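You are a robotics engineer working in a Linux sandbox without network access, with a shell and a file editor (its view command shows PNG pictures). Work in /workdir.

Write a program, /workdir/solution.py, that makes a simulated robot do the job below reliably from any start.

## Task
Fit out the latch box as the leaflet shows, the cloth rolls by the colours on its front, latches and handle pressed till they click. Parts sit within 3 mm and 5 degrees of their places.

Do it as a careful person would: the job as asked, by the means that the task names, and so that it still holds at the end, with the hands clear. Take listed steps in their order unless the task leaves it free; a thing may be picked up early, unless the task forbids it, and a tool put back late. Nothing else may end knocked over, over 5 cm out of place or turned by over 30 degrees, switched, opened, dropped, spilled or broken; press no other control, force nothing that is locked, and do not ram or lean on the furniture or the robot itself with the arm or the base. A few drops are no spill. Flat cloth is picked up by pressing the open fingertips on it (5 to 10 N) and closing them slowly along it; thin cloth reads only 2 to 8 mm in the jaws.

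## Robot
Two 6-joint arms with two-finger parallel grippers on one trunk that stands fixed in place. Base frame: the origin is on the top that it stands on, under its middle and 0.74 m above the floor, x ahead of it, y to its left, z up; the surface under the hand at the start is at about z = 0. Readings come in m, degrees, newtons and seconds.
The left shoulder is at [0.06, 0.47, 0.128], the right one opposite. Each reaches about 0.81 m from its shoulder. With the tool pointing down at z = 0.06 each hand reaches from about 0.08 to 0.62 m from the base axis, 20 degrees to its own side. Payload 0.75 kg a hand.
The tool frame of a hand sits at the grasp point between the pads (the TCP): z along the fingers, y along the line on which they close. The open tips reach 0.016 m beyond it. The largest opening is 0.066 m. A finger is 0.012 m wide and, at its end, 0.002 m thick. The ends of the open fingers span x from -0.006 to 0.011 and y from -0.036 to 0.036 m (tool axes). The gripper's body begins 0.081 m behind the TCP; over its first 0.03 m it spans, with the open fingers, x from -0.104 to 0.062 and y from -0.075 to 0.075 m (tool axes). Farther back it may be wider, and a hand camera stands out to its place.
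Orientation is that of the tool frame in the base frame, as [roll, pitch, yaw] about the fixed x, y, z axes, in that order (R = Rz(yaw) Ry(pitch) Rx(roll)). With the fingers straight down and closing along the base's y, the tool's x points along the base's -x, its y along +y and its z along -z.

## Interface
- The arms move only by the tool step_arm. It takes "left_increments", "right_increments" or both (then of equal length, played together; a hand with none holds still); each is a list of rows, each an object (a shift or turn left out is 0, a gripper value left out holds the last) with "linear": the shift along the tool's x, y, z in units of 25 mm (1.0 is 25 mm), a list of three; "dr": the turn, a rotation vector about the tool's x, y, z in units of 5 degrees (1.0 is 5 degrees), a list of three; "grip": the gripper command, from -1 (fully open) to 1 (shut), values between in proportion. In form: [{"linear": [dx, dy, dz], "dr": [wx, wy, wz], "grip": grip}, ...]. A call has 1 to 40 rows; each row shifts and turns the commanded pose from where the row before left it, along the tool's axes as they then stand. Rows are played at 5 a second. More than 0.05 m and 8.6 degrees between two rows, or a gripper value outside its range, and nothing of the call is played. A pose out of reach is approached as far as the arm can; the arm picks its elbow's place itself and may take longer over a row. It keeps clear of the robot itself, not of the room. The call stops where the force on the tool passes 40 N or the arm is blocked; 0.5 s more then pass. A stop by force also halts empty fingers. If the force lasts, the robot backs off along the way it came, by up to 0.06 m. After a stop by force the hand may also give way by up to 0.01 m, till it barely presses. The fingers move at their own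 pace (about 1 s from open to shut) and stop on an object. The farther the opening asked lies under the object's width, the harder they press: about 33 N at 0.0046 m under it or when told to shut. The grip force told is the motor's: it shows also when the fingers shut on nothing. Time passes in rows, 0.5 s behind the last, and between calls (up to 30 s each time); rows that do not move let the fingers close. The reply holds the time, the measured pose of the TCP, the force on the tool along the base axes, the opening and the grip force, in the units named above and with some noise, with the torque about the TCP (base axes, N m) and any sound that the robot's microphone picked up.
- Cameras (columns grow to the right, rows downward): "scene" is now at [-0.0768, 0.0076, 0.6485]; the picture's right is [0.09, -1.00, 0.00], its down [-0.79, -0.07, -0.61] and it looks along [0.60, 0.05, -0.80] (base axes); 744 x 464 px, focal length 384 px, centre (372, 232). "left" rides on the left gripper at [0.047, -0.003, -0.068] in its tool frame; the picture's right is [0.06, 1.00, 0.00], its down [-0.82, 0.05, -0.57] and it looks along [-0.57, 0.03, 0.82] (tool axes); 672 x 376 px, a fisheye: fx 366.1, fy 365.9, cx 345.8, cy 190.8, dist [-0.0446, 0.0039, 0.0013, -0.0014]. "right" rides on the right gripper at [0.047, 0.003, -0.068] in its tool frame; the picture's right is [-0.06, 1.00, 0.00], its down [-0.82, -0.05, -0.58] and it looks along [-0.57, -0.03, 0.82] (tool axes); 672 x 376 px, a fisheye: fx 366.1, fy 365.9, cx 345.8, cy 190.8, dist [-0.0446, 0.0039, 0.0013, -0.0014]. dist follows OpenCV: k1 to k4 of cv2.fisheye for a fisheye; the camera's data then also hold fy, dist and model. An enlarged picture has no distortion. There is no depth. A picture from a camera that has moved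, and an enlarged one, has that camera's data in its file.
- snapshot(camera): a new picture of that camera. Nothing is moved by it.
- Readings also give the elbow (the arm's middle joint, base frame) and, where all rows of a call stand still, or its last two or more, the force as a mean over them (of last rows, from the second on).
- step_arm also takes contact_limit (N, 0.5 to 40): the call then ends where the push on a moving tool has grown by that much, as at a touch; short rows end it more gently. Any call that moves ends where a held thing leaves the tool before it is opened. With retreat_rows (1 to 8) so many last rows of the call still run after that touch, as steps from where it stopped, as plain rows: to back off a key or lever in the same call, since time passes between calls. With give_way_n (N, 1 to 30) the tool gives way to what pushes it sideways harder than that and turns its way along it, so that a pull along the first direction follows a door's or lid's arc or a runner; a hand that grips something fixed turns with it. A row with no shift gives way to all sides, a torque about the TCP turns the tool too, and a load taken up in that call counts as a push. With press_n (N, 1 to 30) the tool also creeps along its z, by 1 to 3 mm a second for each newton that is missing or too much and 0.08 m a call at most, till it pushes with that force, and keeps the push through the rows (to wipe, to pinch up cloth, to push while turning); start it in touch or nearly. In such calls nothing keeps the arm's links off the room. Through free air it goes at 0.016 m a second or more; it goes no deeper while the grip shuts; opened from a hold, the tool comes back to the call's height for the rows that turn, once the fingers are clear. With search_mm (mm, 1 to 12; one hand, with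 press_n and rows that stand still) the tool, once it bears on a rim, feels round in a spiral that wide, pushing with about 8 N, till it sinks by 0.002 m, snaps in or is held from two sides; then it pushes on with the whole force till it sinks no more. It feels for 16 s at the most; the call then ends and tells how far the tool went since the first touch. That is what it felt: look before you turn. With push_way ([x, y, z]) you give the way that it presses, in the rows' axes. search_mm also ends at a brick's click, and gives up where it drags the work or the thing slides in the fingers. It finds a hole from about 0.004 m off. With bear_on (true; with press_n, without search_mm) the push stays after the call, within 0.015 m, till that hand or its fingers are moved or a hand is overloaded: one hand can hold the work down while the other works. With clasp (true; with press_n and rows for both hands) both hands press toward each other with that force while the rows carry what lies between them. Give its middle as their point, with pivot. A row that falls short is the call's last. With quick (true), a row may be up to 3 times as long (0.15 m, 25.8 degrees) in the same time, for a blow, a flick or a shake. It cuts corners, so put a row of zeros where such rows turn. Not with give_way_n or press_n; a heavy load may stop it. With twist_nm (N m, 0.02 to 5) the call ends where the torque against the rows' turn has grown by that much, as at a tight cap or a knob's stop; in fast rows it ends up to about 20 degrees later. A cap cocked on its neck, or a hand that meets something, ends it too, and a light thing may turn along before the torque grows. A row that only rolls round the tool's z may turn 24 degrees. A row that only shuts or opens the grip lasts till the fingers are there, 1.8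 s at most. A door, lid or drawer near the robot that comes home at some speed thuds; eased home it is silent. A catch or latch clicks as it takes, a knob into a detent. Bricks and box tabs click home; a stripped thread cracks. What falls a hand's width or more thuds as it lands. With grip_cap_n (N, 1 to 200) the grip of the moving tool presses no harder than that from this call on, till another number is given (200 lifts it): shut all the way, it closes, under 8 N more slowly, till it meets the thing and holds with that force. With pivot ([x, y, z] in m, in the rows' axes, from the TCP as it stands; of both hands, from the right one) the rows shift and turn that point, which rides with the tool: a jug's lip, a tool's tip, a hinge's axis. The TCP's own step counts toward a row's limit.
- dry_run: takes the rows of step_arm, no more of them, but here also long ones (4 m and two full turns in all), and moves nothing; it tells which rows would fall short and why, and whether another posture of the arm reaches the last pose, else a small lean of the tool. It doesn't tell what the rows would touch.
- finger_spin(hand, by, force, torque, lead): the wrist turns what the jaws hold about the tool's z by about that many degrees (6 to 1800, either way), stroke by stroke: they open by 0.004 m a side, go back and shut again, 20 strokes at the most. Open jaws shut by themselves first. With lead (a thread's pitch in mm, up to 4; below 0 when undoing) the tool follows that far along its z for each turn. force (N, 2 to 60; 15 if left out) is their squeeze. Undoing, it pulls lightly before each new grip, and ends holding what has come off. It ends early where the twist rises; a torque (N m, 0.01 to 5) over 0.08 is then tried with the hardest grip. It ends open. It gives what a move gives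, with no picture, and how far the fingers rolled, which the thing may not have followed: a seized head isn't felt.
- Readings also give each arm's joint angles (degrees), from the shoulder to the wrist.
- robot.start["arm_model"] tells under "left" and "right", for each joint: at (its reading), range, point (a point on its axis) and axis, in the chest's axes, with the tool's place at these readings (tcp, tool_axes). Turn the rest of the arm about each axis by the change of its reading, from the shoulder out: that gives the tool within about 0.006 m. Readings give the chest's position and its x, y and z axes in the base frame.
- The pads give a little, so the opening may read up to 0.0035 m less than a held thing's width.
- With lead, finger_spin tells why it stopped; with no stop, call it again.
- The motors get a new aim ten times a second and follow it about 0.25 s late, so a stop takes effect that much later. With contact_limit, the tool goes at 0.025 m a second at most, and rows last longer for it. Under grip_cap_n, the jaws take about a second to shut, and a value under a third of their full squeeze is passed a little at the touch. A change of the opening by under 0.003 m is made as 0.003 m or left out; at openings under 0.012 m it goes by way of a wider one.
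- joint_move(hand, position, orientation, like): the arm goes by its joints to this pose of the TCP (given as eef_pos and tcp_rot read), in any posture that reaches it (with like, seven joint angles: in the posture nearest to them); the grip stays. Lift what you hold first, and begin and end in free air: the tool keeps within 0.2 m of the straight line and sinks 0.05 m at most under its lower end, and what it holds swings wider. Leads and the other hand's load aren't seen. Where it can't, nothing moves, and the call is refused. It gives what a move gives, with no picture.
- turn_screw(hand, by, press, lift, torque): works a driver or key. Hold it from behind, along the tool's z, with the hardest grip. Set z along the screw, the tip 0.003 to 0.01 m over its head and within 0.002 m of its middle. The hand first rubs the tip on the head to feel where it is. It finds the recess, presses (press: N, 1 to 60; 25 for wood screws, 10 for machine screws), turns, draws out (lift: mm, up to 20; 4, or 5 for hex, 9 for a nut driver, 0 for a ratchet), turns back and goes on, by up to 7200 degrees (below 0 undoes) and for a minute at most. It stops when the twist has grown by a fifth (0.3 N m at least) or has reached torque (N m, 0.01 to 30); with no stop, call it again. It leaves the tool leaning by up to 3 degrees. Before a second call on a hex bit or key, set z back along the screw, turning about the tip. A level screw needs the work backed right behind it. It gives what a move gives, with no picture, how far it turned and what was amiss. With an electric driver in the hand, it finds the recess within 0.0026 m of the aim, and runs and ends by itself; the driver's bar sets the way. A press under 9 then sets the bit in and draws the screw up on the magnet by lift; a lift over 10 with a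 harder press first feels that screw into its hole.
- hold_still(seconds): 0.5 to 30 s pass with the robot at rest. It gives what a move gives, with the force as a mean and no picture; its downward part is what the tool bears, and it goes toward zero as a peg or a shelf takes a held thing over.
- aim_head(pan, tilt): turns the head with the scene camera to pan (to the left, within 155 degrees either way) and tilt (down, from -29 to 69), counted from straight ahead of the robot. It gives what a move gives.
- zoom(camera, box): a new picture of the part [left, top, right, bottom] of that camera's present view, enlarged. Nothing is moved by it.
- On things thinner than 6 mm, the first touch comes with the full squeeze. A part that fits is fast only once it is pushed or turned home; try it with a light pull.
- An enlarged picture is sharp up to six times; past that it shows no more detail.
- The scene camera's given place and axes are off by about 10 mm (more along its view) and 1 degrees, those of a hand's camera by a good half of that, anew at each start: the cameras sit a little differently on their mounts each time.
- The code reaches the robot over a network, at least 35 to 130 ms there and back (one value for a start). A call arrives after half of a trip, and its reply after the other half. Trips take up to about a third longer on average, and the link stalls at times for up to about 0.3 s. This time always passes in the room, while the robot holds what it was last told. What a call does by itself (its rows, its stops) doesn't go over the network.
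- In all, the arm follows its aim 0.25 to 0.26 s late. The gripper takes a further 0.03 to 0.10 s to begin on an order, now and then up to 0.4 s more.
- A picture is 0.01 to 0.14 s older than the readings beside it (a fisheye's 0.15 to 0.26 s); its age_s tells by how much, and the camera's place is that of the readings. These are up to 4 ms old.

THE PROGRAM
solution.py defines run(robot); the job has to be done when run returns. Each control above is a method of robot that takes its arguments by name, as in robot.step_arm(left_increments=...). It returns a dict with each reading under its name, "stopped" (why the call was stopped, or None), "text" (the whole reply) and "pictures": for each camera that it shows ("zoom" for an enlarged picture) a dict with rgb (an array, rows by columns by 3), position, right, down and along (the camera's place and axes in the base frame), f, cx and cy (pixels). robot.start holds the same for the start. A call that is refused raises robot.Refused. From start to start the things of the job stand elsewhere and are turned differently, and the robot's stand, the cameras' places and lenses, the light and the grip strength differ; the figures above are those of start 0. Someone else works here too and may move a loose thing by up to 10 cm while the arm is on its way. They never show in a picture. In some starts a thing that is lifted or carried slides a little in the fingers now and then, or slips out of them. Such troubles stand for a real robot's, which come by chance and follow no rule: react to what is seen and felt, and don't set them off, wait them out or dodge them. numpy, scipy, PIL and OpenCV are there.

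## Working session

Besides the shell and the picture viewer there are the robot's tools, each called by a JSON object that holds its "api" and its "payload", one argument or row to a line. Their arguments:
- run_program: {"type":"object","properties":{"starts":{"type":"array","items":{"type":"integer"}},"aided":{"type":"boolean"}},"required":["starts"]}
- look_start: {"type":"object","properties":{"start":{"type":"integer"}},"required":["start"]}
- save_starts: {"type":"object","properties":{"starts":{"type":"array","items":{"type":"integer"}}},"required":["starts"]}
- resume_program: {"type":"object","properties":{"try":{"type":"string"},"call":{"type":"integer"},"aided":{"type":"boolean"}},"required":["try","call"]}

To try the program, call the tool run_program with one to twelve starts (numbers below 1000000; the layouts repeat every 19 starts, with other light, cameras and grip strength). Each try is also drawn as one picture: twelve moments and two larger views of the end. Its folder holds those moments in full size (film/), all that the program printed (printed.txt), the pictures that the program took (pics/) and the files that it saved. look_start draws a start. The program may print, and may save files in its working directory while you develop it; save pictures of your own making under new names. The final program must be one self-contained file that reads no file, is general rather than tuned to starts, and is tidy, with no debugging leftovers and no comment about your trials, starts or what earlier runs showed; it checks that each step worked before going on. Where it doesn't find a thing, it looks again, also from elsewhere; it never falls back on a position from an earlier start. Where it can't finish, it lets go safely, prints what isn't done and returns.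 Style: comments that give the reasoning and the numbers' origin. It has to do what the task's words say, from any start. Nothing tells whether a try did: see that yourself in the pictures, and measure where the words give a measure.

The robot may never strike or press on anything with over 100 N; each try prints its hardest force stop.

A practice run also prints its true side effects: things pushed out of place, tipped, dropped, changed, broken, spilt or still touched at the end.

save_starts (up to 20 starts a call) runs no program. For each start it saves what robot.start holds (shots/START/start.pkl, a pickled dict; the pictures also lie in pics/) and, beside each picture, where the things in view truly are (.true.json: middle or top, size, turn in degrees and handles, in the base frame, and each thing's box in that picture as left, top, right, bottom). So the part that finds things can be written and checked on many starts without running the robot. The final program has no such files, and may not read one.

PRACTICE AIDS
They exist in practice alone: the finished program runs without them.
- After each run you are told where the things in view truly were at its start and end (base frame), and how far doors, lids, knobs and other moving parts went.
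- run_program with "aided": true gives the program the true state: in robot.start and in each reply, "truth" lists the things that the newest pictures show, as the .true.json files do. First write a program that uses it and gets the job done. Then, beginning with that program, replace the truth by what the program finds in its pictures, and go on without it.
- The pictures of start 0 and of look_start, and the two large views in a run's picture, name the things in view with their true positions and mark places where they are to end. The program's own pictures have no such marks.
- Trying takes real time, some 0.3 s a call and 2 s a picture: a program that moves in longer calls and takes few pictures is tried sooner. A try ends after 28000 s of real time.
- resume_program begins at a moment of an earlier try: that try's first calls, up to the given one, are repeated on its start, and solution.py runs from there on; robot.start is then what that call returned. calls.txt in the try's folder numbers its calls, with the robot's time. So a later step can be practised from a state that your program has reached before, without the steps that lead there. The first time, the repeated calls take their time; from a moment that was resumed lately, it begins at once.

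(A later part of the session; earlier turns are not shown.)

```bash
cd /workdir && cat src/3_vision.py
```

```text
# --------------------------------------------------------------------------------------- vision

@dataclass(eq=False)
class Body:
    """A shape at a pose. One with a doubt (the covariance of its twist) is moved by a fit."""
    shape: Shape
    pose: np.ndarray
    doubt: np.ndarray = None
    carrier: "Body" = None  # the body that it rides on
    seen: int = 0           # how many of its edge points the last fit looked for,
    match: float = 0.0      # and the share of them that it found

    def placed(self):
        return self.shape.placed(self.pose)


class View:
    """One picture, with its camera's pose and lens."""

    def __init__(self, picture):
        self.image = cv2.GaussianBlur(picture["rgb"].astype(np.float32), (0, 0), 0.7)
        self.size = np.array(self.image.shape[1::-1])
        self.focal = np.array([picture["f"], picture.get("fy", picture["f"])])
        self.centre = np.array([picture["cx"], picture["cy"]]) - 0.5
        self.fisheye = picture.get("dist") if picture.get("model") == "fisheye" else None
        axes = Rotation.from_matrix(np.c_[picture["right"], picture["down"], picture["along"]])
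        self.pose = frame(axes.as_matrix(), np.array(picture["position"]) * 1000)
        self.carrier = None
        self.robot = Shape()  # as it stood at the time, in the camera's axes
        self._edge_maps = {}

    def project(self, points):
        local = carry(inverse(self.pose), points)
        flat = local[..., :2] / np.maximum(local[..., 2:], 1.0)
        if self.fisheye is not None:
            radius = np.maximum(np.linalg.norm(flat, axis=-1, keepdims=True), 1e-9)
            angle = np.arctan(radius)
            flat = flat * angle * np.polyval([*self.fisheye[::-1], 1], angle ** 2) / radius
        return self.centre + self.focal * flat

    def shows(self, pixels, margin=3):
        return ((pixels > margin) & (pixels < self.size - 1 - margin)).all(-1)

    def hidden(self, points, shape):
        """Which points lie behind the robot or one of the shape's opaque solids."""
        eye, to_camera = self.pose[:3, 3], inverse(self.pose)
        shape = shape.solids() + self.robot.placed(self.pose)
        corners, local = carry(to_camera, shape.corners), carry(to_camera, points)
        flat, boxes = local[:, :2] / local[:, 2:], corners[..., :2] / np.maximum(corners[..., 2:], 1e-3)
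        covers = ((flat[:, None] > boxes.min(1)) & (flat[:, None] < boxes.max(1))).all(2)
        point, body = np.nonzero(covers & shape.opaque & (corners[..., 2].max(1) > 0))
        planes = shape.planes[body]
        # The solids shrink by 0.2 mm, so that they do not hide their own edges.
        height = planes[..., :3] @ eye + planes[..., 3] + 0.2
        slope = np.einsum("nkc,nc->nk", planes[..., :3], points[point] - eye) + 1e-9
        enter = np.where(slope < 0, -height / slope, 0).max(1)
        leave = np.where(slope > 0, -height / slope, 1).min(1)
        return np.isin(np.arange(len(points)), point[enter < np.minimum(leave, 1)])

    def edge_points(self, shape, screen, gap=5):
        """Points `gap` pixels apart on the visible edges, their directions and their weights."""
        a, b, first, second = shape.edges.transpose(1, 0, 2)
        sight = self.pose[:3, 3] - (a + b) / 2
        first, second = (sight * first).sum(1), (sight * second).sum(1)
        keep = np.where(shape.smooth, first * second < 0, np.maximum(first, second) > 0)
        keep &= -sight @ self.pose[:3, 2] > 15
        a, b, weight = a[keep], b[keep], shape.weight[keep]
        start, end = self.project(a), self.project(b)
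        length = np.linalg.norm(end - start, axis=1) * (self.shows(start) | self.shows(end))
        run = np.r_[0, np.cumsum(length)]
        marks = np.arange(gap / 2, run[-1], gap)
        k = np.searchsorted(run, marks) - 1
        points = a[k] + (b - a)[k] * ((marks - run[k]) / length[k])[:, None]
        keep = self.shows(self.project(points))
        keep[keep] = ~self.hidden(points[keep], screen)
        return points[keep], unit(b - a)[k[keep]], weight[k[keep]]

    def across(self, points, directions):
        """The pixels of edge points, and the unit normals of the edges there."""
        pixels = self.project(points)
        along = unit(self.project(points + 0.1 * directions) - pixels)
        return pixels, along[:, ::-1] * [-1, 1]

    def motion(self, points, pivot):
        """How the points' pixels move with a twist about the pivot (n x 2 x 6)."""
        shift = np.stack([self.project(points + step) - self.project(points - step)
                          for step in 0.05 * np.eye(3)], 2) / 0.1
        return np.concatenate([shift, np.cross((points - pivot)[:, None], shift)], 2)

    def nearest_edges(self, pixels, normals, reach):
        """For each point, the offset of the likeliest edge along its normal, and a weight."""
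        steps = np.arange(-reach - 1, reach + 1.01, 0.5)
        profile = 0
        for aside in (-2, 0, 2):
            spot = pixels + aside * normals[:, ::-1] * [1, -1]
            spot = (spot[:, None] + normals[:, None] * steps[:, None]).astype(np.float32)
            profile += cv2.remap(self.image, spot[..., 0], spot[..., 1], cv2.INTER_CUBIC,
                                 borderMode=cv2.BORDER_REPLICATE) / 3
        # Contrast is taken relative to the brightness; under some 4 % a pixel it may be grain.
        contrast = np.linalg.norm(profile[:, 2:] - profile[:, :-2], axis=2)
        contrast /= profile.mean((1, 2))[:, None] + 20
        left, middle, right, steps = contrast[:, :-2], contrast[:, 1:-1], contrast[:, 2:], steps[2:-2]
        merit = middle ** 2.25 / (middle ** 2 + 0.035 ** 2) * np.exp(-0.5 * (steps / (0.6 * reach)) ** 2)
        merit *= (middle >= left) & (middle > right)
        best = np.arange(len(pixels)), merit.argmax(1)
        left, middle, right = left[best], middle[best], right[best]
        offset = steps[best[1]] + 0.25 * (left - right) / np.minimum(left - 2 * middle + right, -1e-9)
        return np.clip(offset, -reach, reach), (merit[best] > 0) * middle ** 2 / (middle ** 2 + 0.05 ** 2)

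    def edge_strength(self, pixels, normals, scale):
        """How clearly an edge of that direction passes within about `scale` pixels (0 to 1)."""
        if scale not in self._edge_maps:
            small = cv2.resize(self.image, None, fx=1 / scale, fy=1 / scale, interpolation=cv2.INTER_AREA)
            dx, dy = (cv2.Sobel(np.log(small + 20), cv2.CV_32F, *d, scale=1 / 8) for d in ((1, 0), (0, 1)))
            xx, xy, yy = (dx * dx).sum(2), (dx * dy).sum(2), (dy * dy).sum(2)
            slope, angle = np.sqrt(xx + yy) + 1e-6, 0.5 * np.arctan2(2 * xy, xx - yy)
            ridge = slope / (slope + 0.05) * (slope / cv2.dilate(slope, np.ones((3, 3)))) ** 2
            maps = [cv2.GaussianBlur(ridge * np.cos(angle - np.float32(k * np.pi / 8)) ** 8, (0, 0), 1.0)
                    for k in range(8)]
            self._edge_maps[scale] = np.pad(2 * np.array(maps), ((0, 0), (1, 1), (1, 1)))
        maps = self._edge_maps[scale]
        way = np.rint(np.arctan2(normals[:, 1], normals[:, 0]) * 8 / np.pi).astype(int) % 8
        cell = ((pixels + 0.5) / scale + 1).astype(np.int32)
        return maps[way, np.clip(cell[..., 1], 0, maps.shape[1] - 1), np.clip(cell[..., 0], 0, maps.shape[2] - 1)]

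    def colours(self, points):
        """The logarithms of the colours at those of the points that are in the picture."""
        pixels = self.project(points)
        pixels = np.rint(pixels[self.shows(pixels)]).astype(int)
        return np.log(self.image[pixels[:, 1], pixels[:, 0]] + 5)


def square_root(covariance):
    values, vectors = np.linalg.eigh(covariance)
    return vectors * np.sqrt(np.maximum(values, 0))


class Fit:
    """Moves the doubtful bodies, and the cameras on them, till their edges lie on the pictures'."""

    PIXEL = 1.5  # an edge point's error; taken large, since neighbours err together

    def __init__(self, views, bodies):
        self.views, self.bodies = views, bodies
        self.free = [body for body in bodies if body.doubt is not None]
        self.prior = [body.pose for body in self.free]
        self.roots = [square_root(body.doubt) for body in self.free]
        self.sample()
        for k in range(len(self.free)):
            # A wide search is repeated, as the edges' motion is linear only nearby.
            width = 1.0
            while self.search(k, width) > 12:
                width *= 0.4
        for reach in (5, 4, 3, 2, 2):
            self.refine(reach)

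    def sample(self):
        """Chooses the edge points to look for, in their bodies' own frames."""
        shapes = [body.placed() for body in self.bodies]
        screen = join(shape.solids() for shape in shapes)
        self.marks = []
        for view, (body, shape) in itertools.product(self.views, zip(self.bodies, shapes)):
            points, directions, weight = view.edge_points(shape, screen)
            if len(points):
                self.marks.append((view, body, carry(inverse(body.pose), points),
                                   directions @ body.pose[:3, :3], weight))

    @staticmethod
    def rides(thing, body):
        return thing is not None and (thing is body or Fit.rides(thing.carrier, body))

    def observe(self):
        """Per view and body: pixels, normals, weights, and the motion per standard deviation."""
        for view, body, points, directions, weight in self.marks:
            points = carry(body.pose, points)
            pixels, normals = view.across(points, directions @ body.pose[:3, :3].T)
            motion = np.zeros((len(points), 2, len(self.free), 6))
            for k, mover in enumerate(self.free):
                sign = self.rides(body, mover) - self.rides(view, mover)
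                if sign:
                    motion[:, :, k] = sign * view.motion(points, mover.pose[:3, 3]) @ self.roots[k]
            yield view, body, pixels, normals, weight, motion

    def move(self, k, deviations):
        mover = self.free[k]
        pivot = at(*mover.pose[:3, 3])
        change = twisted(pivot, self.roots[k] @ deviations) @ inverse(pivot)
        for thing in self.bodies + self.views:
            if self.rides(thing, mover):
                thing.pose = change @ thing.pose
        # A carried body's expected pose goes along with its carrier.
        self.prior = [change @ pose if self.rides(body.carrier, mover) else pose
                      for body, pose in zip(self.free, self.prior)]

    def search(self, k, width, tries=1200):
        """Finds one body by a random search from coarse to fine. Gives its span in pixels."""
        def span(motion):
            return np.sqrt((motion ** 2).sum() / len(motion))

        # Edges that a body still to be found would move by much are no help.
        groups = [(view, pixels, normals, weight, motion[:, :, k] * width)
                  for view, _, pixels, normals, weight, motion in self.observe()
                  if motion[:, :, k].any() and span(motion[:, :, k + 1:]) < 8]
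        count = sum(len(group[1]) for group in groups)
        if count < 15:
            return 0
        groups = [(view, *(a[::count // 300 + 1] for a in arrays)) for view, *arrays in groups]
        motion = np.concatenate([group[4] for group in groups])
        if span(motion) < 3:
            return 0
        stiffness = np.einsum("nij,nik->jk", motion, motion) / len(motion)
        total = sum(group[3].sum() for group in groups)
        random = np.random.default_rng(0)
        guesses = np.r_[np.zeros((1, 6)), random.standard_normal((2 * tries, 6))]
        for scale in [s for s in (8, 8, 4, 4, 2, 2, 2) if s <= max(2, span(motion) / 1.5)]:
            score = -0.002 * (guesses ** 2).sum(1)
            for view, pixels, normals, weight, moves in groups:
                shifted = pixels + (guesses @ moves.reshape(-1, 6).T).reshape(len(guesses), -1, 2)
                score += view.edge_strength(shifted, normals, scale) @ weight / total
            best = guesses[np.argsort(-score)[:tries // 25]]
            scatter = np.linalg.cholesky(np.linalg.inv(stiffness * 3 / scale ** 2 + 4 * np.eye(6)))
            guesses = np.r_[best, np.repeat(best, 24, 0) + random.standard_normal((24 * len(best), 6)) @ scatter.T]
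        self.move(k, best[0] * width)
        self.sample()
        return span(motion)

    def refine(self, reach):
        """One round of robust least squares on the edges within `reach` pixels."""
        size = 6 * len(self.free)
        rows, offsets, weights, strengths, owners = [np.zeros((0, size))], [[]], [[]], [[]], []
        for view, body, pixels, normals, weight, motion in self.observe():
            offset, strength = view.nearest_edges(pixels, normals, reach)
            rows.append(np.einsum("ni,nikj->nkj", normals, motion).reshape(len(pixels), size))
            offsets.append(offset)
            weights.append(weight)
            strengths.append(strength)
            owners += [self.bodies.index(body)] * len(pixels)
        rows, offsets, weights, strengths = map(np.concatenate, (rows, offsets, weights, strengths))
        gone = np.concatenate([np.linalg.lstsq(root, twist(prior, body.pose), rcond=1e-6)[0]
                               for root, prior, body in zip(self.roots, self.prior, self.free)])
        step = np.zeros(size)
        for _ in range(4):
            trust = weights * strengths / (1 + ((offsets - rows @ step) * 4 / reach) ** 2) / self.PIXEL ** 2
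            covariance = np.linalg.inv(rows.T @ (rows * trust[:, None]) + np.eye(size))
            step = covariance @ (rows.T @ (trust * offsets) - gone)
        for k, (body, root) in enumerate(zip(self.free, self.roots)):
            own = slice(6 * k, 6 * k + 6)
            self.move(k, step[own])
            body.doubt = root @ covariance[own, own] @ root.T
        found = (np.abs(offsets - rows @ step) < 1) & (strengths > 0.3)
        for k, body in enumerate(self.bodies):
            own = np.equal(owners, k)
            body.seen = int(own.sum())
            body.match = (weights * found)[own].sum() / max(weights[own].sum(), 1e-9)


def outline_score(view, shape, offsets, scale, points=120):
    """How well the shape's edges, shifted by each of the offsets, lie on edges of the picture."""
    spots, directions, weight = view.edge_points(shape, shape, gap=2 * scale)
    if len(spots) < 8:
        return np.zeros(len(offsets))
    some = slice(None, None, len(spots) // points + 1)
    normals = view.across(spots[some], directions[some])[1]
    strength = view.edge_strength(view.project(spots[some] + offsets[:, None]), normals, scale)
    return strength @ weight[some] / weight[some].sum()
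```

```bash
cd /workdir && cat src/4_arm.py
```

```text
# ------------------------------------------------------------------------------------- the arms
# The gripper's outline was measured in side views, in tool axes. The fingers are wedges whose
# inner faces meet at the tips, so they grip near the tips.

PAD = at(2.2, 0, 8)     # the middle of the gripping faces
DOWN = at(pitch=180)    # fingers down, the hand's camera towards -x
OPEN = 66.0
PALM = join([cuboid(-30, 26, -75, 75, -111, -81, 10), cuboid(-45, 24, -26, 26, -160, -100, 12),
             cuboid(-126, -45, -24, 24, -141, -95, 12), cuboid(-36, 32, -26, 26, -230, -160, 15)])
CAMERA_CASE = cuboid(-10, 10, -10, 10, -24, -2, 6)  # in the camera's own axes
FINGER = (solid(grid((-3, 7.3), (0, 2), [16]) + grid((-17, 17.5), [4.2], [-25])
                + grid((-11, 15), [22], [-25]), 4)
          + solid(grid((-17, 17.5), [4.2], [-25]) + grid((-11, 15), [22], [-25])
                  + grid((-27, 30), (6, 29), [-48]) + grid((-20, 23), (6, 30), [-81]), 7))
# The three edges of a finger that its hand's camera sees against the background.
FINGER_EDGES = lines([(a, b, (0.5, 0, -0.8), (0.5, 0, -0.8)) for a, b in (
    ((7.3, 0.1, 16), (-2.9, -0.1, 15.4)), ((-2.9, -0.1, 15.4), (-24.9, 6.1, -45)),
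    ((7.3, 0.1, 16), (12.5, 13.8, -12)))])


def both_fingers(shape, opening):
    left = at(y=opening / 2)
    return shape.placed(left) + shape.placed(np.diag([1.0, -1, 1, 1]) @ left)


def tilt(tool):
    """The fingers' angle from straight down, in degrees."""
    return np.arccos(np.clip(-tool[2, 2], -1, 1)) / DEG


def bar(a, b, half_width):
    """A square bar from point a to point b."""
    axes = np.linalg.svd((b - a)[None])[2]
    return solid([end + half_width * (i * axes[1] + j * axes[2])
                  for end, i, j in grid((a, b), (-1, 1), (-1, 1))])


class Link:
    """Calls the robot, and keeps its latest readings and a count of the clicks it has heard."""

    def __init__(self, robot):
        self.robot, self.readings, self.clicks = robot, robot.start, 0

    def call(self, control, **arguments):
        try:
            reply = getattr(self.robot, control)(**arguments)
        except self.robot.Refused as refusal:
            raise Setback(f"the robot refused a call: {refusal}") from refusal
        for line in reply["text"].splitlines():
            if line.startswith("heard"):
                self.clicks += line.count("snap") + line.count("click")
        return reply

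    def move(self, control, **arguments):
        self.readings = self.call(control, **arguments)
        return self.readings

    def snapshot(self, camera):
        return View(self.call("snapshot", camera=camera)["pictures"][camera])

    def zoom(self, box):
        return View(self.call("zoom", camera="scene", box=box)["pictures"]["zoom"])


class Friction:
    """Learns how far each joint's command must lead the joint: a sag, and a band either way."""

    def __init__(self):
        # Per joint, in degrees: the sag, its growth with gravity's lever, and the same two for
        # the band. The first guesses are leads read off free moves.
        self.values = np.array([(0, 0.25, 0, 0, 0, 0), (0, 1.05, 0.38, 0.3, 0.3, 0),
                                (0.18, 0.37, 0.3, 0.2, 0.25, 0.28), (0, 0.5, 0.3, 0, 0, 0)]).T * DEG
        self.covariance = np.tile(np.diag(np.array([0.2, 0.15, 0.1, 0.06]) * DEG) ** 2, (6, 1, 1))

    @staticmethod
    def terms(levers, push):
        return np.c_[np.ones(6), levers, push, push * np.abs(levers)]

    def lead(self, levers, push):
        return (self.values * self.terms(levers, push)).sum(1)

    def learn(self, levers, push, shortfall, travel):
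        """A Kalman step per joint; one that was not sliding tells little. The sag drifts with travel."""
        self.covariance += np.diag(np.array([0.1, 0, 0.04, 0]) * DEG) ** 2 * min(0.12 + travel, 1)
        for k, terms in enumerate(self.terms(levers, push)):
            gain = self.covariance[k] @ terms
            gain /= terms @ gain + ((0.11 if abs(push[k]) == 1 else 0.3) * DEG) ** 2
            self.values[k] += gain * np.clip(shortfall[k], -0.6 * DEG, 0.6 * DEG)
            self.covariance[k] -= np.outer(gain, terms @ self.covariance[k])


class Arm:
    """One arm, moved by the true pose of its tool.

    Its angles are: the waist's heading, the upper arm's angle from upright, the elbow's bend, and
    the wrist's roll, pitch and roll. What the readings are off by is kept in a Kalman filter:
    the base's shift (3), each joint's offset (6) and its give under gravity (6), and a twist of
    the tool for all that holds only nearby (6).
    """

    # Some degrees inside the joints' ranges; the elbow keeps a bend, as the arm is weak without.
    LOW = np.array([-170, -70, 24, -150, 12, -168]) * DEG
    HIGH = np.array([170, 78, 158, 150, 121, 168]) * DEG
    NEARBY = doubt(0.6, 0.15)
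    # N m per radian, read off the force that a lead gives when the fingertips press on the table.
    STIFFNESS = np.array([130, 270, 390, 40, 90, 40])

    def __init__(self, link, name):
        self.link, self.name = link, name
        model = link.readings["arm_model"][name]
        chest = np.array(link.readings["chest position"])
        points = (np.array([*model["point"], model["tcp"]]) + chest) * 1000
        self.shoulder = points[1]
        self.lengths = np.linalg.norm(np.diff(points[[1, 3, 5, 7]], axis=0), axis=1)
        self.base = np.eye(4)
        self.errors = np.zeros(21)
        self.covariance = block_diag(np.diag([10.0, 10, 3]) ** 2, np.eye(6) * (2.2 * DEG) ** 2,
                                     np.eye(6) * (0.8 * DEG) ** 2, self.NEARBY)
        self.friction = Friction()
        self.mount = None       # the hand's camera in tool axes
        self.load = None        # the part in the fingers,
        self.grip = None        # its pose in tool axes,
        self.width = 0.0        # and its width between the pads
        self.command = self.read_pose()

    def chain(self, angles):
        """The tool's pose in the base frame, the joints' axes and a point on each."""
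        axes, points, rotation, point = [], [], np.eye(3), self.shoulder
        upper, fore, hand = self.lengths
        for angle, axis, length in zip(angles, (2, 1, 1, 2, 1, 2), (0, upper, fore, 0, hand, 0)):
            axes.append(rotation[:, axis])
            points.append(point)
            rotation = rotation @ turn(np.eye(3)[axis] * angle)
            point = point + rotation[:, 2] * length
        return frame(rotation, point), np.array(axes), np.array(points)

    def unchain(self, pose):
        """The angles, elbow up, for a pose in the base frame; out of reach, the elbow is straight."""
        upper, fore, hand = self.lengths
        x, y, z = pose[:3, 3] - pose[:3, 2] * hand - self.shoulder
        heading = np.arctan2(y, x)
        bend = np.arccos(np.clip((x * x + y * y + z * z - upper ** 2 - fore ** 2) / (2 * upper * fore), -1, 1))
        lean = np.arctan2(np.hypot(x, y), z) - np.arctan2(fore * np.sin(bend), upper + fore * np.cos(bend))
        wrist = (turn([0, 0, heading]) @ turn([0, lean + bend, 0])).T @ pose[:3, :3]
        return np.array([heading, lean, bend, np.arctan2(wrist[1, 2], wrist[0, 2]),
                         np.arccos(np.clip(wrist[2, 2], -1, 1)), np.arctan2(wrist[2, 1], -wrist[2, 0])])

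    def levers(self, angles):
        """Gravity's lever on each joint for a mass in the gripper's body, in forearm lengths."""
        pose, axes, points = self.chain(angles)
        arm = carry(pose, (0, 0, -110)) - points
        return (axes[:, 0] * arm[:, 1] - axes[:, 1] * arm[:, 0]) / self.lengths[1]

    def offsets(self, angles):
        return self.errors[3:9] + self.errors[9:15] * self.levers(angles)

    def pose_of(self, angles):
        """Where the tool truly is at these readings."""
        pose = at(*self.errors[:3]) @ self.base @ self.chain(angles + self.offsets(angles))[0]
        return twisted(pose, self.errors[15:])

    def angles_for(self, pose):
        """The readings at which the tool truly has this pose."""
        true = self.unchain(inverse(at(*self.errors[:3]) @ self.base) @ twisted(pose, -self.errors[15:]))
        return true - self.offsets(true - self.offsets(true))

    def allows(self, angles):
        return (angles > self.LOW).all() and (angles < self.HIGH).all()

    def effort(self, pose):
        """A cost for a straight elbow, a rolled wrist and a tilted tool; infinite out of reach.

        As the elbow straightens, its friction reads as a force that nears the robot's stop at 40 N.
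        """
        angles = self.angles_for(pose)
        if not self.allows(angles):
            return np.inf
        _, _, bend, forearm_roll, _, tool_roll = angles / DEG
        return ((max(58 - bend, 0) / 10) ** 2 + (forearm_roll / 80) ** 2 + (tool_roll / 130) ** 2
                + (tilt(pose) / 34) ** 2)

    def read_pose(self):
        roll, pitch, yaw = self.link.readings[self.name + "_tcp_rot"]
        return at(*np.array(self.link.readings[self.name + "_eef_pos"]) * 1000, yaw, pitch, roll)

    @property
    def angles(self):
        return self.unchain(self.read_pose())

    @property
    def pose(self):
        return self.pose_of(self.angles)

    @property
    def opening(self):
        return self.link.readings[self.name + "_opening"] * 1000

    def holds(self):
        """The pads give, so the opening reads up to 3.5 mm less than the width, or 1.2 at a divider."""
        return self.load is not None and max(self.width - 5, 0.8) < self.opening < self.width + 2.5

    def grip_doubt(self, shift, degrees):
        """The doubt of the load's pose, from that along and about the pads' axes."""
        pad, lever = self.pose @ PAD, np.eye(6)
        lever[:3, 3:] = np.cross(pad[:3, 3] - self.load.pose[:3, 3], np.eye(3)).T
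        return lever @ doubt(np.array(shift), np.array(degrees), pad) @ lever.T

    def gripper(self, opening):
        case = Shape() if self.mount is None else CAMERA_CASE.placed(self.mount)
        return PALM + case + both_fingers(FINGER, opening)

    def foot(self):
        """The arm's base and shoulder."""
        x, y, _ = carry(self.base, self.shoulder) + self.errors[:3]
        return (cylinder(x, y, 110, 0, 25) + cylinder(x, y, 70, 25, 165)).solids()

    def limbs(self):
        angles = self.angles
        points = carry(self.base, self.chain(angles + self.offsets(angles))[2]) + self.errors[:3]
        return self.foot() + bar(points[1], points[2], 38) + bar(points[2], points[4], 38)

    def motion(self, angles, point=(0, 0, 0)):
        """The twist of the tool about one of its points per radian of each joint (6 x 6)."""
        pose, axes, points = self.chain(angles + self.offsets(angles))
        rotation = self.base[:3, :3]
        return np.r_[rotation @ np.cross(axes, carry(pose, point) - points).T, rotation @ axes.T]

    def sensitivity(self):
        """How the tool's twist depends on the filter's state."""
        joints = self.motion(self.angles)
        return np.c_[np.eye(6, 3), joints, joints * self.levers(self.angles), np.eye(6)]

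    def hand(self):
        """The gripper as a body for a fit."""
        effect = self.sensitivity()
        return Body(Shape(), self.pose, effect @ self.covariance @ effect.T)

    def learn(self, hand):
        """Takes over what a fit has found out about the gripper's pose."""
        effect = self.sensitivity()
        before = effect @ self.covariance @ effect.T
        gain = self.covariance @ effect.T @ np.linalg.inv(before)
        self.covariance -= gain @ (before - hand.doubt) @ gain.T
        for _ in range(2):
            self.errors += gain @ twist(self.pose, hand.pose)

    def forget(self, distance):
        """What held only nearby fades over some 100 mm of travel."""
        keep = np.r_[np.ones(15), np.full(6, np.exp(-(distance + 3) / 100))]
        self.errors *= keep
        self.covariance *= np.outer(keep, keep)
        self.covariance[15:, 15:] += self.NEARBY * (1 - keep[-1] ** 2)

    def rows_to(self, commands):
        rows, last = [], self.command
        for command in commands:
            # A row may span 50 mm and 8.6 degrees.
            by = twist(last, command)
            count = int(max(np.linalg.norm(by[:3]) / 48, np.linalg.norm(by[3:]) / (8.3 * DEG))) + 1
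            for _ in range(count):
                axes = last[:3, :3].T
                last = twisted(last, by / count)
                rows.append(({"linear": (axes @ by[:3] / count / 25).tolist(),
                              "dr": (axes @ by[3:] / count / (5 * DEG)).tolist()}, last))
        return rows

    def play(self, rows):
        """Plays (row, command after it) pairs."""
        for first in range(0, len(rows), 40):
            batch = rows[first:first + 40]
            reply = self.link.move("step_arm", **{self.name + "_increments": [row for row, _ in batch]})
            self.command = batch[-1][1]
            if reply["stopped"] or "out of reach" in reply["text"]:
                self.command = self.read_pose()  # the robot does the same
                raise Setback(reply["stopped"] or "a pose was out of reach")

    def drive(self, path, free=True, force=0.0):
        """Moves the joints through angles, one set a row, and lets them come to rest.

        A joint slides only once its command leads by the friction's band. So a moving joint is
        pushed by the band, still for two rows while it catches up, and is then left without a
        push. `free` says that nothing touches the tool. A `force` (N) that presses the pads down
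        builds up on the way and is let off in the last row.
        """
        began, path = self.pose, np.array([self.angles, *path])
        commands, pushes = [], []
        for k in range(1, len(path) + 3):
            angles = path[min(k, len(path) - 1)]
            levers = self.levers(angles)
            pushes.append(np.clip((angles - path[max(k - 3, 0)]) / (0.08 * DEG), -1, 1))
            torques = -force * min(k / (len(path) - 1), 1) * self.motion(angles, PAD[:3, 3])[2] / 1000
            lead = self.friction.lead(levers, pushes[-1]) + torques / self.STIFFNESS * (k < len(path) + 2)
            commands.append(self.chain(angles + lead)[0])
        self.play(self.rows_to(commands))
        if free:
            self.friction.learn(levers, pushes[-3], path[-1] - self.angles, np.abs(path[-1] - path[0]).max())
        self.forget(np.dot(apart(began, self.pose), (1, 3)))

    def follow(self, poses, **options):
        self.drive([self.angles_for(pose) for pose in poses], **options)

    def glide(self, goal, step=8.0, **options):
        """A straight move at no more than `step` mm a row."""
        start = self.pose
        count = int(np.max(np.divide(apart(start, goal), (step, 3)))) + 1
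        self.follow([twisted(start, twist(start, goal) * k / count) for k in range(1, count + 1)], **options)

    def nudge(self, point, shift, **options):
        """Shifts a point (tool axes) by the three big joints; the wrist moves in jerks of 0.4 degrees."""
        angles = self.angles
        change = np.r_[np.linalg.solve(self.motion(angles, point)[:3, :3], shift), 0, 0, 0]
        count = int(np.linalg.norm(shift) / 2) + 2
        self.drive(angles + np.outer(np.arange(1, count + 1) / count, change), **options)

    def settle(self, goal, point, within):
        """Brings a point (tool axes) to within so many mm, sideways, of where the goal puts it."""
        for _ in range(7):
            shift = carry(goal, point) - carry(self.pose, point)
            if np.greater(apart(self.pose, goal), (5, 0.9)).any():
                self.glide(goal)
            elif np.linalg.norm(shift * [1, 1, 0.4]) > within:
                self.nudge(point, shift)
            else:
                return

    def sweep(self, start, goal, step=22.0):
        """Poses on a straight line that eases in and out, turned the way the wrist allows."""
        first, last = self.angles_for(start), self.angles_for(goal)
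        count = int(1.3 * max(apart(start, goal)[0] / step, np.abs(last - first).max() / (7 * DEG))) + 1
        share = np.arange(1, count + 1) / count
        share -= 0.1 * np.sin(2 * np.pi * share)
        return [frame(self.pose_of(first + s * (last - first))[:3, :3], (1 - s) * start[:3, 3] + s * goal[:3, 3])
                for s in share[:-1]] + [goal]

    def set_opening(self, opening):
        """Opens or shuts the fingers; at 0 they press with their full force."""
        self.play([({"grip": float(np.clip(1 - 2 * opening / OPEN, -1, 1))}, self.command)])

    def parked(self):
        """The tool's pose in the base frame beside the board, out of the scene camera's way."""
        side = np.sign(self.shoulder[1])
        return at(*(self.shoulder + [170, 70 * side, 150]), yaw=22 * side) @ DOWN

    def go_to_park(self):
        """A move by the joints, which also leaves the commanded pose exactly known."""
        self.command = self.parked()
        angles = Rotation.from_matrix(self.command[:3, :3]).as_euler("xyz", degrees=True)
        self.link.move("joint_move", hand=self.name, position=(self.command[:3, 3] / 1000).tolist(),
                       orientation=angles.tolist())

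    def find_mount(self):
        """Places the hand's camera by the fingers' edges, seen at two openings."""
        camera = None
        for opening in (OPEN, 30):
            self.set_opening(opening)
            view = self.link.snapshot(self.name)
            if camera is None:
                camera = Body(Shape(), inverse(self.read_pose()) @ view.pose, doubt(7, 0.5))
            view.pose, view.carrier = camera.pose, camera
            fingers = Body(both_fingers(FINGER_EDGES, self.opening), np.eye(4))
            Fit([view], [camera, fingers])
            if fingers.match < 0.7:
                raise Setback(f"the {self.name} camera does not show its fingers clearly")
        self.mount = camera.pose
```

```bash
cd /workdir && cat src/5_eyes.py src/6_plan.py
```

```text
# ---------------------------------------------------------------------------- finding the things

@dataclass(eq=False)
class Part(Body):
    kind: Kind = None
    paint: int = LIGHT
    sureness: float = 0.0
    fitted: bool = False

    def resting(self, shift, degrees):
        """The doubt of a part that lies on a level floor."""
        turns = 0 if self.kind.round and self.pose[2, 2] > 0.9 else degrees
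        return doubt([shift, shift, 0.2], np.array([0.2, 0.2, turns]))

    def overlaps(self, other):
        return clearance(carry(self.pose, self.shape.skin), other.placed(), 1) < -1.2


class Scene:
    """What is where: the kit, the loose parts and the robot, kept true by the cameras."""

    # The logarithm of the board's colour under white light, measured against the white table.
    WOOD_TINT = np.log([0.83, 0.68, 0.43])
    # The board in thirds with a margin: each enlarged so, a millimetre is more than a pixel.
    TILES = [grid((-110, 270), (y - 175, y + 175), (0, 60)) for y in (-310, 0, 310)]
    # Where a loose part may be: on the board, or on the table within some 100 mm of it.
    FLOOR = np.array([(x, y, floor_at(x, y)) for x in range(-160, 300, 4) for y in range(-540, 541, 4)], float)
    # Sureness is the share of a part's edges times the share of its paint that the pictures show.
    LIKELY, CERTAIN = 0.5, 0.72

    def __init__(self, link, arms):
        self.link, self.arms = link, arms
        self.board, self.box = Body(BOARD, np.eye(4)), Body(BOX, np.eye(4))
        self.parts = []
        self.whole = None       # a full picture of the scene camera, at its true pose
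        self.correction = None  # from that camera's given pose to its true one
        self.paints = None
        self.changed = False    # whether the last look missed a loose part where it should be

    def find_kit(self):
        """Finds the board in the scene camera, and then that camera's true pose from the kit."""
        kit = BOARD + BOX
        offsets = np.array(grid(np.arange(120, 400, 8.0), np.arange(-280, 281, 8.0), [0]))
        for pan in (0, 15, -15):
            self.link.move("aim_head", pan=pan, tilt=56)
            self.link.move("hold_still", seconds=0.5)
            view = self.whole = self.link.snapshot("scene")
            given, middle = view.pose, offsets.mean(0)
            yaws = np.arange(-20, 21, 2.0)
            scores = np.array([outline_score(view, kit.placed(at(*middle, yaw)), offsets - middle, 4, 250)
                               for yaw in yaws])
            yaw, offset = np.unravel_index(scores.argmax(), scores.shape)
            view.pose = inverse(at(*offsets[offset], yaws[yaw])) @ given
            view.carrier = Body(Shape(), view.pose, doubt(15, 1.5))
            Fit([view], [view.carrier, self.board, self.box])
            if self.board.match > 0.4:
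                break
        else:
            raise Stuck("the board with the box was not found")
        self.correction = view.pose @ inverse(given)
        # The robot stands level on the same table, which leaves only its place and heading open.
        heading = np.arctan2(self.correction[1, 0], self.correction[0, 0]) / DEG
        for arm in self.arms:
            arm.base = at(*view.pose[:2, 3], yaw=heading) @ at(*-given[:2, 3])

    def refine_kit(self, views):
        """Places the scene camera again, from enlarged pictures with the parts in the way known."""
        camera = Body(Shape(), self.whole.pose, doubt(2, 0.2))
        for view in views:
            view.carrier = camera
        self.box.doubt = doubt([0.7, 0.7, 0], np.array([0, 0, 0.3]))
        Fit(views, [camera, self.box, self.board, self.backdrop()])
        self.correction = camera.pose @ inverse(self.whole.pose) @ self.correction
        self.whole.pose = camera.pose

    def close_up(self, points):
        """An enlarged picture of the scene camera that holds these points, as far as it sees them."""
        pixels, size = self.whole.project(points), self.whole.size
        extent = size * np.clip((np.ptp(pixels, axis=0) / size).max(), 1 / 6, 1)
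        low = np.clip((pixels.min(0) + pixels.max(0) - extent) / 2, 0, size - extent)
        view = self.link.zoom(np.r_[low, low + extent].astype(int).tolist())
        return self.posed(view, self.correction @ view.pose)

    def posed(self, view, pose):
        robot = join(arm.limbs() + arm.gripper(arm.opening).placed(arm.pose) for arm in self.arms)
        view.pose, view.robot = pose, replace(robot, skin=robot.skin[:0]).placed(inverse(pose))
        return view

    def pictures(self, arm, points=None):
        """New pictures of the hand's camera and, where points are given, of the scene camera."""
        views = [self.posed(self.link.snapshot(arm.name), arm.pose @ arm.mount)]
        return views if points is None else views + [self.close_up(points)]

    def backdrop(self, but=()):
        """The parts, save some of them, as one body that only hides."""
        shapes = [part.placed().solids() for part in self.parts if part.pose is not None and part not in but]
        return Body(join(shapes), np.eye(4))

    def surroundings(self, part):
        """All but one part as a body that only hides."""
        return Body(self.backdrop(but=[part]).shape + (BOARD + self.box.placed()).solids(), np.eye(4))

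    def obstacles(self, arm, but):
        other = next(a for a in self.arms if a is not arm)
        mast = cylinder(*self.whole.pose[:2, 3], 65, 0, 700)  # under the scene camera
        return (self.surroundings(but).shape + TABLE + LEAFLET + mast + arm.foot() + other.foot()).solids()

    def wood(self, view):
        """The board's colour in this picture. Colours are compared relative to it."""
        points = np.array(grid(np.arange(-65, 250, 10.0), np.arange(-430, 431, 10.0), [BOARD_TOP]))
        colours = view.colours(points[(points - view.pose[:3, 3]) @ view.pose[:3, 2] > 20])
        warm = colours[:, 0] - colours[:, 2]
        return np.median(colours[warm >= np.percentile(warm, 40)], 0)

    def read_front(self, view):
        """Reads the five colours on the box's front, in the order of COLUMNS."""
        patches = [np.median(view.colours(grid([-HALF_WIDTH], np.arange(y - 12, y + 13, 3), (48, 51, 54))), 0)
                   for y in COLUMNS]
        # White parts take on about a third of the board's tint from the light that it throws back.
        self.paints = np.array([*(patches - self.wood(view)), np.zeros(3), -0.55 * self.WOOD_TINT])

    def paint_map(self, view):
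        """Each pixel's nearest paint by hue and saturation; grey is light or dark."""
        colour = np.log(cv2.GaussianBlur(view.image, (0, 0), 1) + 5) - self.wood(view).astype(np.float32)
        brightness = colour.mean(2)
        tints = (self.paints - self.paints.mean(1, keepdims=True)).astype(np.float32)
        paint = ((tints ** 2).sum(1) - 2 * colour @ tints.T).argmin(2)
        # The latches and the handle are under half as bright as the board, and a little blue.
        grey = (paint == LIGHT) | (np.ptp(colour + self.WOOD_TINT, axis=2) < 0.4)
        paint[grey & (brightness < -0.55)] = DARK
        return paint

    @staticmethod
    def painted(view, paint_map, paint, points):
        pixels = view.project(points)
        column, row = np.moveaxis(np.clip(np.rint(pixels), 0, view.size - 1).astype(int), -1, 0)
        return (paint_map[row, column] == paint) & view.shows(pixels)

    def candidates(self, part, rest, view, paint_map):
        """Likely poses of the part in a picture: first by its paint, then by its outline."""
        places = self.FLOOR[self.painted(view, paint_map, part.paint,
                                         self.FLOOR + [0, 0, carry(rest, part.kind.spots[0])[2]])]
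        upright, found = rest[2, 2] > 0.9, []
        for yaw in [0] if upright and part.kind.round else range(0, 180 if upright else 360, 6):
            pose = at(yaw=yaw) @ rest
            pose[:2, 3] -= carry(pose, part.kind.spots[0])[:2]
            share = self.painted(view, paint_map, part.paint, places[:, None] + carry(pose, part.kind.spots))
            likely, share = places[share.mean(1) > 0.55], share.mean(1)[share.mean(1) > 0.55]
            # Within a cell of 100 mm the part looks much the same.
            cells = likely[:, :2] // 100 @ [100, 1]
            for cell in np.unique(cells):
                group = likely[cells == cell]
                score = share[cells == cell] * outline_score(
                    view, part.shape.placed(at(*group[0]) @ pose), group - group[0], 3, 60)
                found += [(score[k], at(*group[k]) @ pose) for k in np.argsort(-score)[:20]]
        return found

    def measure(self, part, views, maps, shift, degrees):
        """Fits a resting part to the pictures near its pose, and notes how sure that is."""
        part.doubt, part.carrier = part.resting(shift, degrees), None
        backdrop = self.surroundings(part)
        Fit(views, [part, backdrop])
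        spots, shown, right = carry(part.pose, part.kind.spots), 0, 0
        for view, paint_map in zip(views, maps):
            visible = view.shows(view.project(spots)) & ~view.hidden(spots, backdrop.shape)
            shown += visible.sum()
            right += self.painted(view, paint_map, part.paint, spots[visible]).sum()
        part.sureness = part.match * min(right / max(shown, 3) / 0.7, 1) * min(part.seen / 20, 1)

    def hunt(self, part, rest, views, maps):
        """Searches the pictures all over for a likelier pose of the part than the one it has."""
        found = [item for view, paint_map in zip(views, maps)
                 for item in self.candidates(part, rest, view, paint_map)]
        others = [other for other in self.parts if other is not part and other.pose is not None]
        taken = [carry(other.pose, other.kind.spots[0]) for other in others]
        feet = join(arm.foot() for arm in self.arms)
        tried, best = [], (part.sureness, part.pose)
        for _, pose in sorted(found, key=lambda item: -item[0]):
            if len(tried) == 6 or best[0] > self.CERTAIN:
                break
            if (any(np.linalg.norm(carry(pose, part.kind.spots[0]) - spot) < 18 for spot in taken)
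                    or any(np.less(apart(pose, other), 10).all() for other in tried)
                    or clearance(pose[None, :3, 3] + [0, 0, 10], feet) < 15):
                continue
            tried.append(pose)
            part.pose = pose
            self.measure(part, views, maps, 2.5, 3)
            if part.sureness > max(best[0], self.LIKELY) and not any(map(part.overlaps, others)):
                best = (part.sureness, part.pose)
        part.sureness, part.pose = best

    def loose(self):
        return [part for part in self.parts if not part.fitted]

    def survey(self, views, parts):
        """Checks these parts where they are believed to be, and hunts those that are not there."""
        maps, unsure = [self.paint_map(view) for view in views], []
        for part in parts:
            before, part.sureness = (part.pose, part.sureness), 0
            if part.pose is not None:
                self.measure(part, views, maps, 1.5, 2)
                if part.seen < 20:
                    part.pose, part.sureness = before  # it is hidden here, which says nothing new
            if part.sureness < self.CERTAIN:
                unsure.append(part)
        for part in unsure:
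            if part.sureness < self.LIKELY:
                part.pose = None
        # Standing is tried twice before lying: the parts found first explain what they hide.
        for rest in (0, 0, -1):
            for part in unsure:
                if part.sureness < self.CERTAIN:
                    self.hunt(part, part.kind.rests[rest], views, maps)

    def take_stock(self):
        """The first look at the kit. The parts that have stands are looked for there first."""
        views = [self.close_up(tile) for tile in self.TILES]
        self.read_front(views[1])
        stock = [(LONG, LIGHT, LONG_STAND), *((SHORT, LIGHT, pose) for pose in SHORT_STANDS),
                 *((ROLL, paint, None) for paint in range(len(COLUMNS)) for _ in ROWS),
                 (LID, LIGHT, LID_STAND), (HANDLE, DARK, HANDLE_STAND),
                 *((LATCH, DARK, pose) for pose in LATCH_STANDS)]
        self.parts = [Part(kind.shape, pose, kind=kind, paint=paint) for kind, paint, pose in stock]
        self.refine_kit(views)
        self.survey(views, self.parts)
        self.refine_kit(views)

    def look(self, arm, views, parts=()):
        """Fits the hand, the box and these parts (whose doubts are set) to the pictures.

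        Gives whether the kit itself was recognised; only then the arm learns from the fit.
        """
        hand = views[0].carrier = arm.hand()
        for part in parts:
            part.carrier = hand if part is arm.load else None
        # The box may have a little play between the board's stops.
        self.box.doubt = doubt([0.2, 0.2, 0], np.array([0, 0, 0.08]))
        box_before = self.box.pose
        loose = [part for part in self.loose() if part.pose is not None and part not in parts]
        landmarks = [self.box, self.board, *(Body(part.shape, part.pose) for part in loose)]
        Fit(views, [hand, *landmarks, *parts, self.backdrop(but=[*parts, *loose])])
        seen = sum(body.seen for body in landmarks)
        recognised = seen > 100 and sum(body.seen * body.match for body in landmarks) > 0.42 * seen
        self.changed = recognised and any(body.seen > 60 and body.match < 0.25 for body in landmarks[2:])
        if recognised:
            arm.learn(hand)
        else:
            self.box.pose = box_before
        # What counts for the next move is where the parts are as seen from the hand.
        for thing in (*parts, views[0]):
            thing.pose, thing.carrier = arm.pose @ inverse(hand.pose) @ thing.pose, None
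        return recognised


# ------------------------------------------------------------------------------------- planning

APPROACH = 40.0  # the hand looks at a part from this far back along its fingers
LEANS = (0, 12, -12, 24, -24, 35, -35, 45, -45, 55, -55, 70, -70, 90, -90)


@dataclass(eq=False)
class Hold:
    arm: Arm
    pose: np.ndarray  # of the tool, in the part's frame
    width: float

    @property
    def opening(self):
        """The fingers pass the part with 5 mm on either side."""
        return min(self.width + 10, OPEN)


@dataclass(eq=False)
class Transfer:
    """One pick and put. Both poses are turned, as the part's symmetry allows, to suit the hold."""
    hold: Hold
    source: np.ndarray
    target: np.ndarray
    cost: float


def guide_depth(kind, pose):
    """How far down its guides reach a part that is put at this pose; 0 on the open floor."""
    on_box = abs(pose[0, 3]) < HALF_WIDTH and abs(pose[1, 3]) < LATCH_Y + 10 and pose[2, 2] > 0.9
    return kind.entry if on_box else 0


def rise(kind, pose):
    """How far straight up a part goes to be free, with 10 mm to spare. No stand is over 18 mm deep."""
    return 10 + max(guide_depth(kind, pose), 18)


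class Planner:
    RELAY = 5.0  # the cost of putting a part down on its way, in the units of an arm's effort

    def __init__(self, scene):
        self.scene = scene

    def holds(self, kind):
        """Leaning about the line on which the fingers close lengthens the reach."""
        return [Hold(arm, grip @ DOWN @ at(pitch=-lean) @ at(z=-back) @ inverse(PAD), width)
                for arm in self.scene.arms for grip, back, width in kind.grips for lean in LEANS]

    @staticmethod
    def best_twin(kind, pose, hold, obstacles, limit):
        """The cheapest way under a limit for a hold to meet a part at a pose and lift it free."""
        arm, options = hold.arm, []
        for twin in kind.twins():
            tool = pose @ twin @ hold.pose
            if tilt(tool) < 95 and (cost := arm.effort(tool)) < limit:
                others = (tool @ at(z=-APPROACH), at(z=rise(kind, pose)) @ tool)
                options.append((max(cost, *map(arm.effort, others)), pose @ twin))
        best = (limit, None)
        for cost, turned in sorted(options, key=lambda option: option[0]):
            if cost >= best[0]:
                break
            skin = arm.gripper(hold.opening).skin
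            room = min(clearance(carry(turned @ hold.pose @ at(z=-back), skin), obstacles, 5) for back in (0, 15))
            if room > 0.5:
                best = min(best, (cost + (5 - room) ** 2 / 6, turned), key=lambda option: option[0])
        return best

    def ways(self, part, pose, holds, limit=20):
        """For each of the holds that can meet the part at this pose: its cost and the turned pose."""
        obstacles = {arm: self.scene.obstacles(arm, but=part) for arm in self.scene.arms}
        ways = {hold: self.best_twin(part.kind, pose, hold, obstacles[hold.arm], limit) for hold in holds}
        return {hold: way for hold, way in ways.items() if way[1] is not None}

    @staticmethod
    def cheapest(takes, puts):
        transfers = [Transfer(hold, takes[hold][1], puts[hold][1], takes[hold][0] + puts[hold][0])
                     for hold in takes if hold in puts]
        return min(transfers, key=lambda transfer: transfer.cost, default=Transfer(None, None, None, np.inf))

    def havens(self, part):
        """The poses that are free to put the part down in."""
        others = join(other.placed() for other in self.scene.parts
                      if other is not part and other.pose is not None and other.kind is not LONG)
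        others += join(arm.foot() for arm in self.scene.arms)
        return [pose for pose in part.kind.havens if clearance(carry(pose, part.shape.skin), others) > 12]

    def plan(self, part, target):
        """The part's next transfer: to the target, or to a haven where a better hold takes over."""
        holds = self.holds(part.kind)
        takes, puts = self.ways(part, part.pose, holds), self.ways(part, target, holds)
        if not (takes and puts):
            return None
        best = self.cheapest(takes, puts)
        total, least = best.cost, self.RELAY + sum(min(way[0] for way in ways.values()) for ways in (takes, puts))
        for haven in self.havens(part):
            if total <= least:
                break
            first = self.cheapest(takes, self.ways(part, haven, takes, min(total - least, 20)))
            if first.hold:
                second = self.cheapest(self.ways(part, haven, puts, min(total - least, 20)), puts)
                if first.cost + second.cost + self.RELAY < total:
                    best, total = first, first.cost + second.cost + self.RELAY
        return best if best.hold else None

    def route(self, arm, goal):
        """Poses that take the tool and its load to the goal, over all that is in the way."""
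        skin = arm.gripper(arm.opening).skin
        if arm.load:
            skin = np.r_[skin, carry(arm.grip, arm.load.shape.skin)]
        obstacles, start = self.scene.obstacles(arm, but=arm.load), arm.pose
        wanted = min(clearance(carry(pose, skin), obstacles) for pose in (start, goal)) - 1.5
        line = [start] + arm.sweep(start, goal)
        # Loose parts may have been moved, so the way leads over the tallest if the reach allows it.
        tallest = max((carry(part.pose, part.shape.skin)[:, 2].max() for part in self.scene.loose()
                       if part.pose is not None and part is not arm.load), default=0)
        level = max(start[2, 3], goal[2, 3])
        cruise = tallest + 10 + max(pose[2, 3] - carry(pose, skin)[:, 2].min() for pose in (start, goal))
        heights = sorted(level + np.array([0, 12, 25, 40, 60, 85, 115]), key=lambda z: (z < cruise, abs(z - cruise)))
        best = (min(wanted, 3.0), None)
        # The level part begins and ends over the ends of the way or, to stay in reach, further in.
        for height, (first, last) in itertools.product(heights, ((0, 1), (0, .7), (.3, 1), (.3, .7))):
            vias = [line[round(share * (len(line) - 1))] for share in (first, last)]
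            stops = [start, *(at(z=height - via[2, 3]) @ via for via in vias), goal]
            bearable = max(arm.effort(start), arm.effort(goal), 1) + 4
            if max(map(arm.effort, stops[1:3])) >= bearable:
                continue
            poses = [pose for a, b in zip(stops, stops[1:]) if b is goal or sum(apart(a, b)) > 1
                     for pose in arm.sweep(a, b)]
            room = np.inf
            for pose in poses:
                # Away from both ends the full room is asked for, not just what the ends have.
                near = min(apart(pose, start)[0], apart(pose, goal)[0])
                asked = min(wanted + near / 5, 12)
                room = min(room, clearance(carry(pose, skin), obstacles) - asked + 12)
                if room < best[0] or arm.effort(pose) == np.inf and near > 10:
                    break
            else:
                best = (room, poses)
                if room >= 12:
                    break
        if best[1] is None:
            raise Setback("no clear way was found for the hand")
        return best[1]
```

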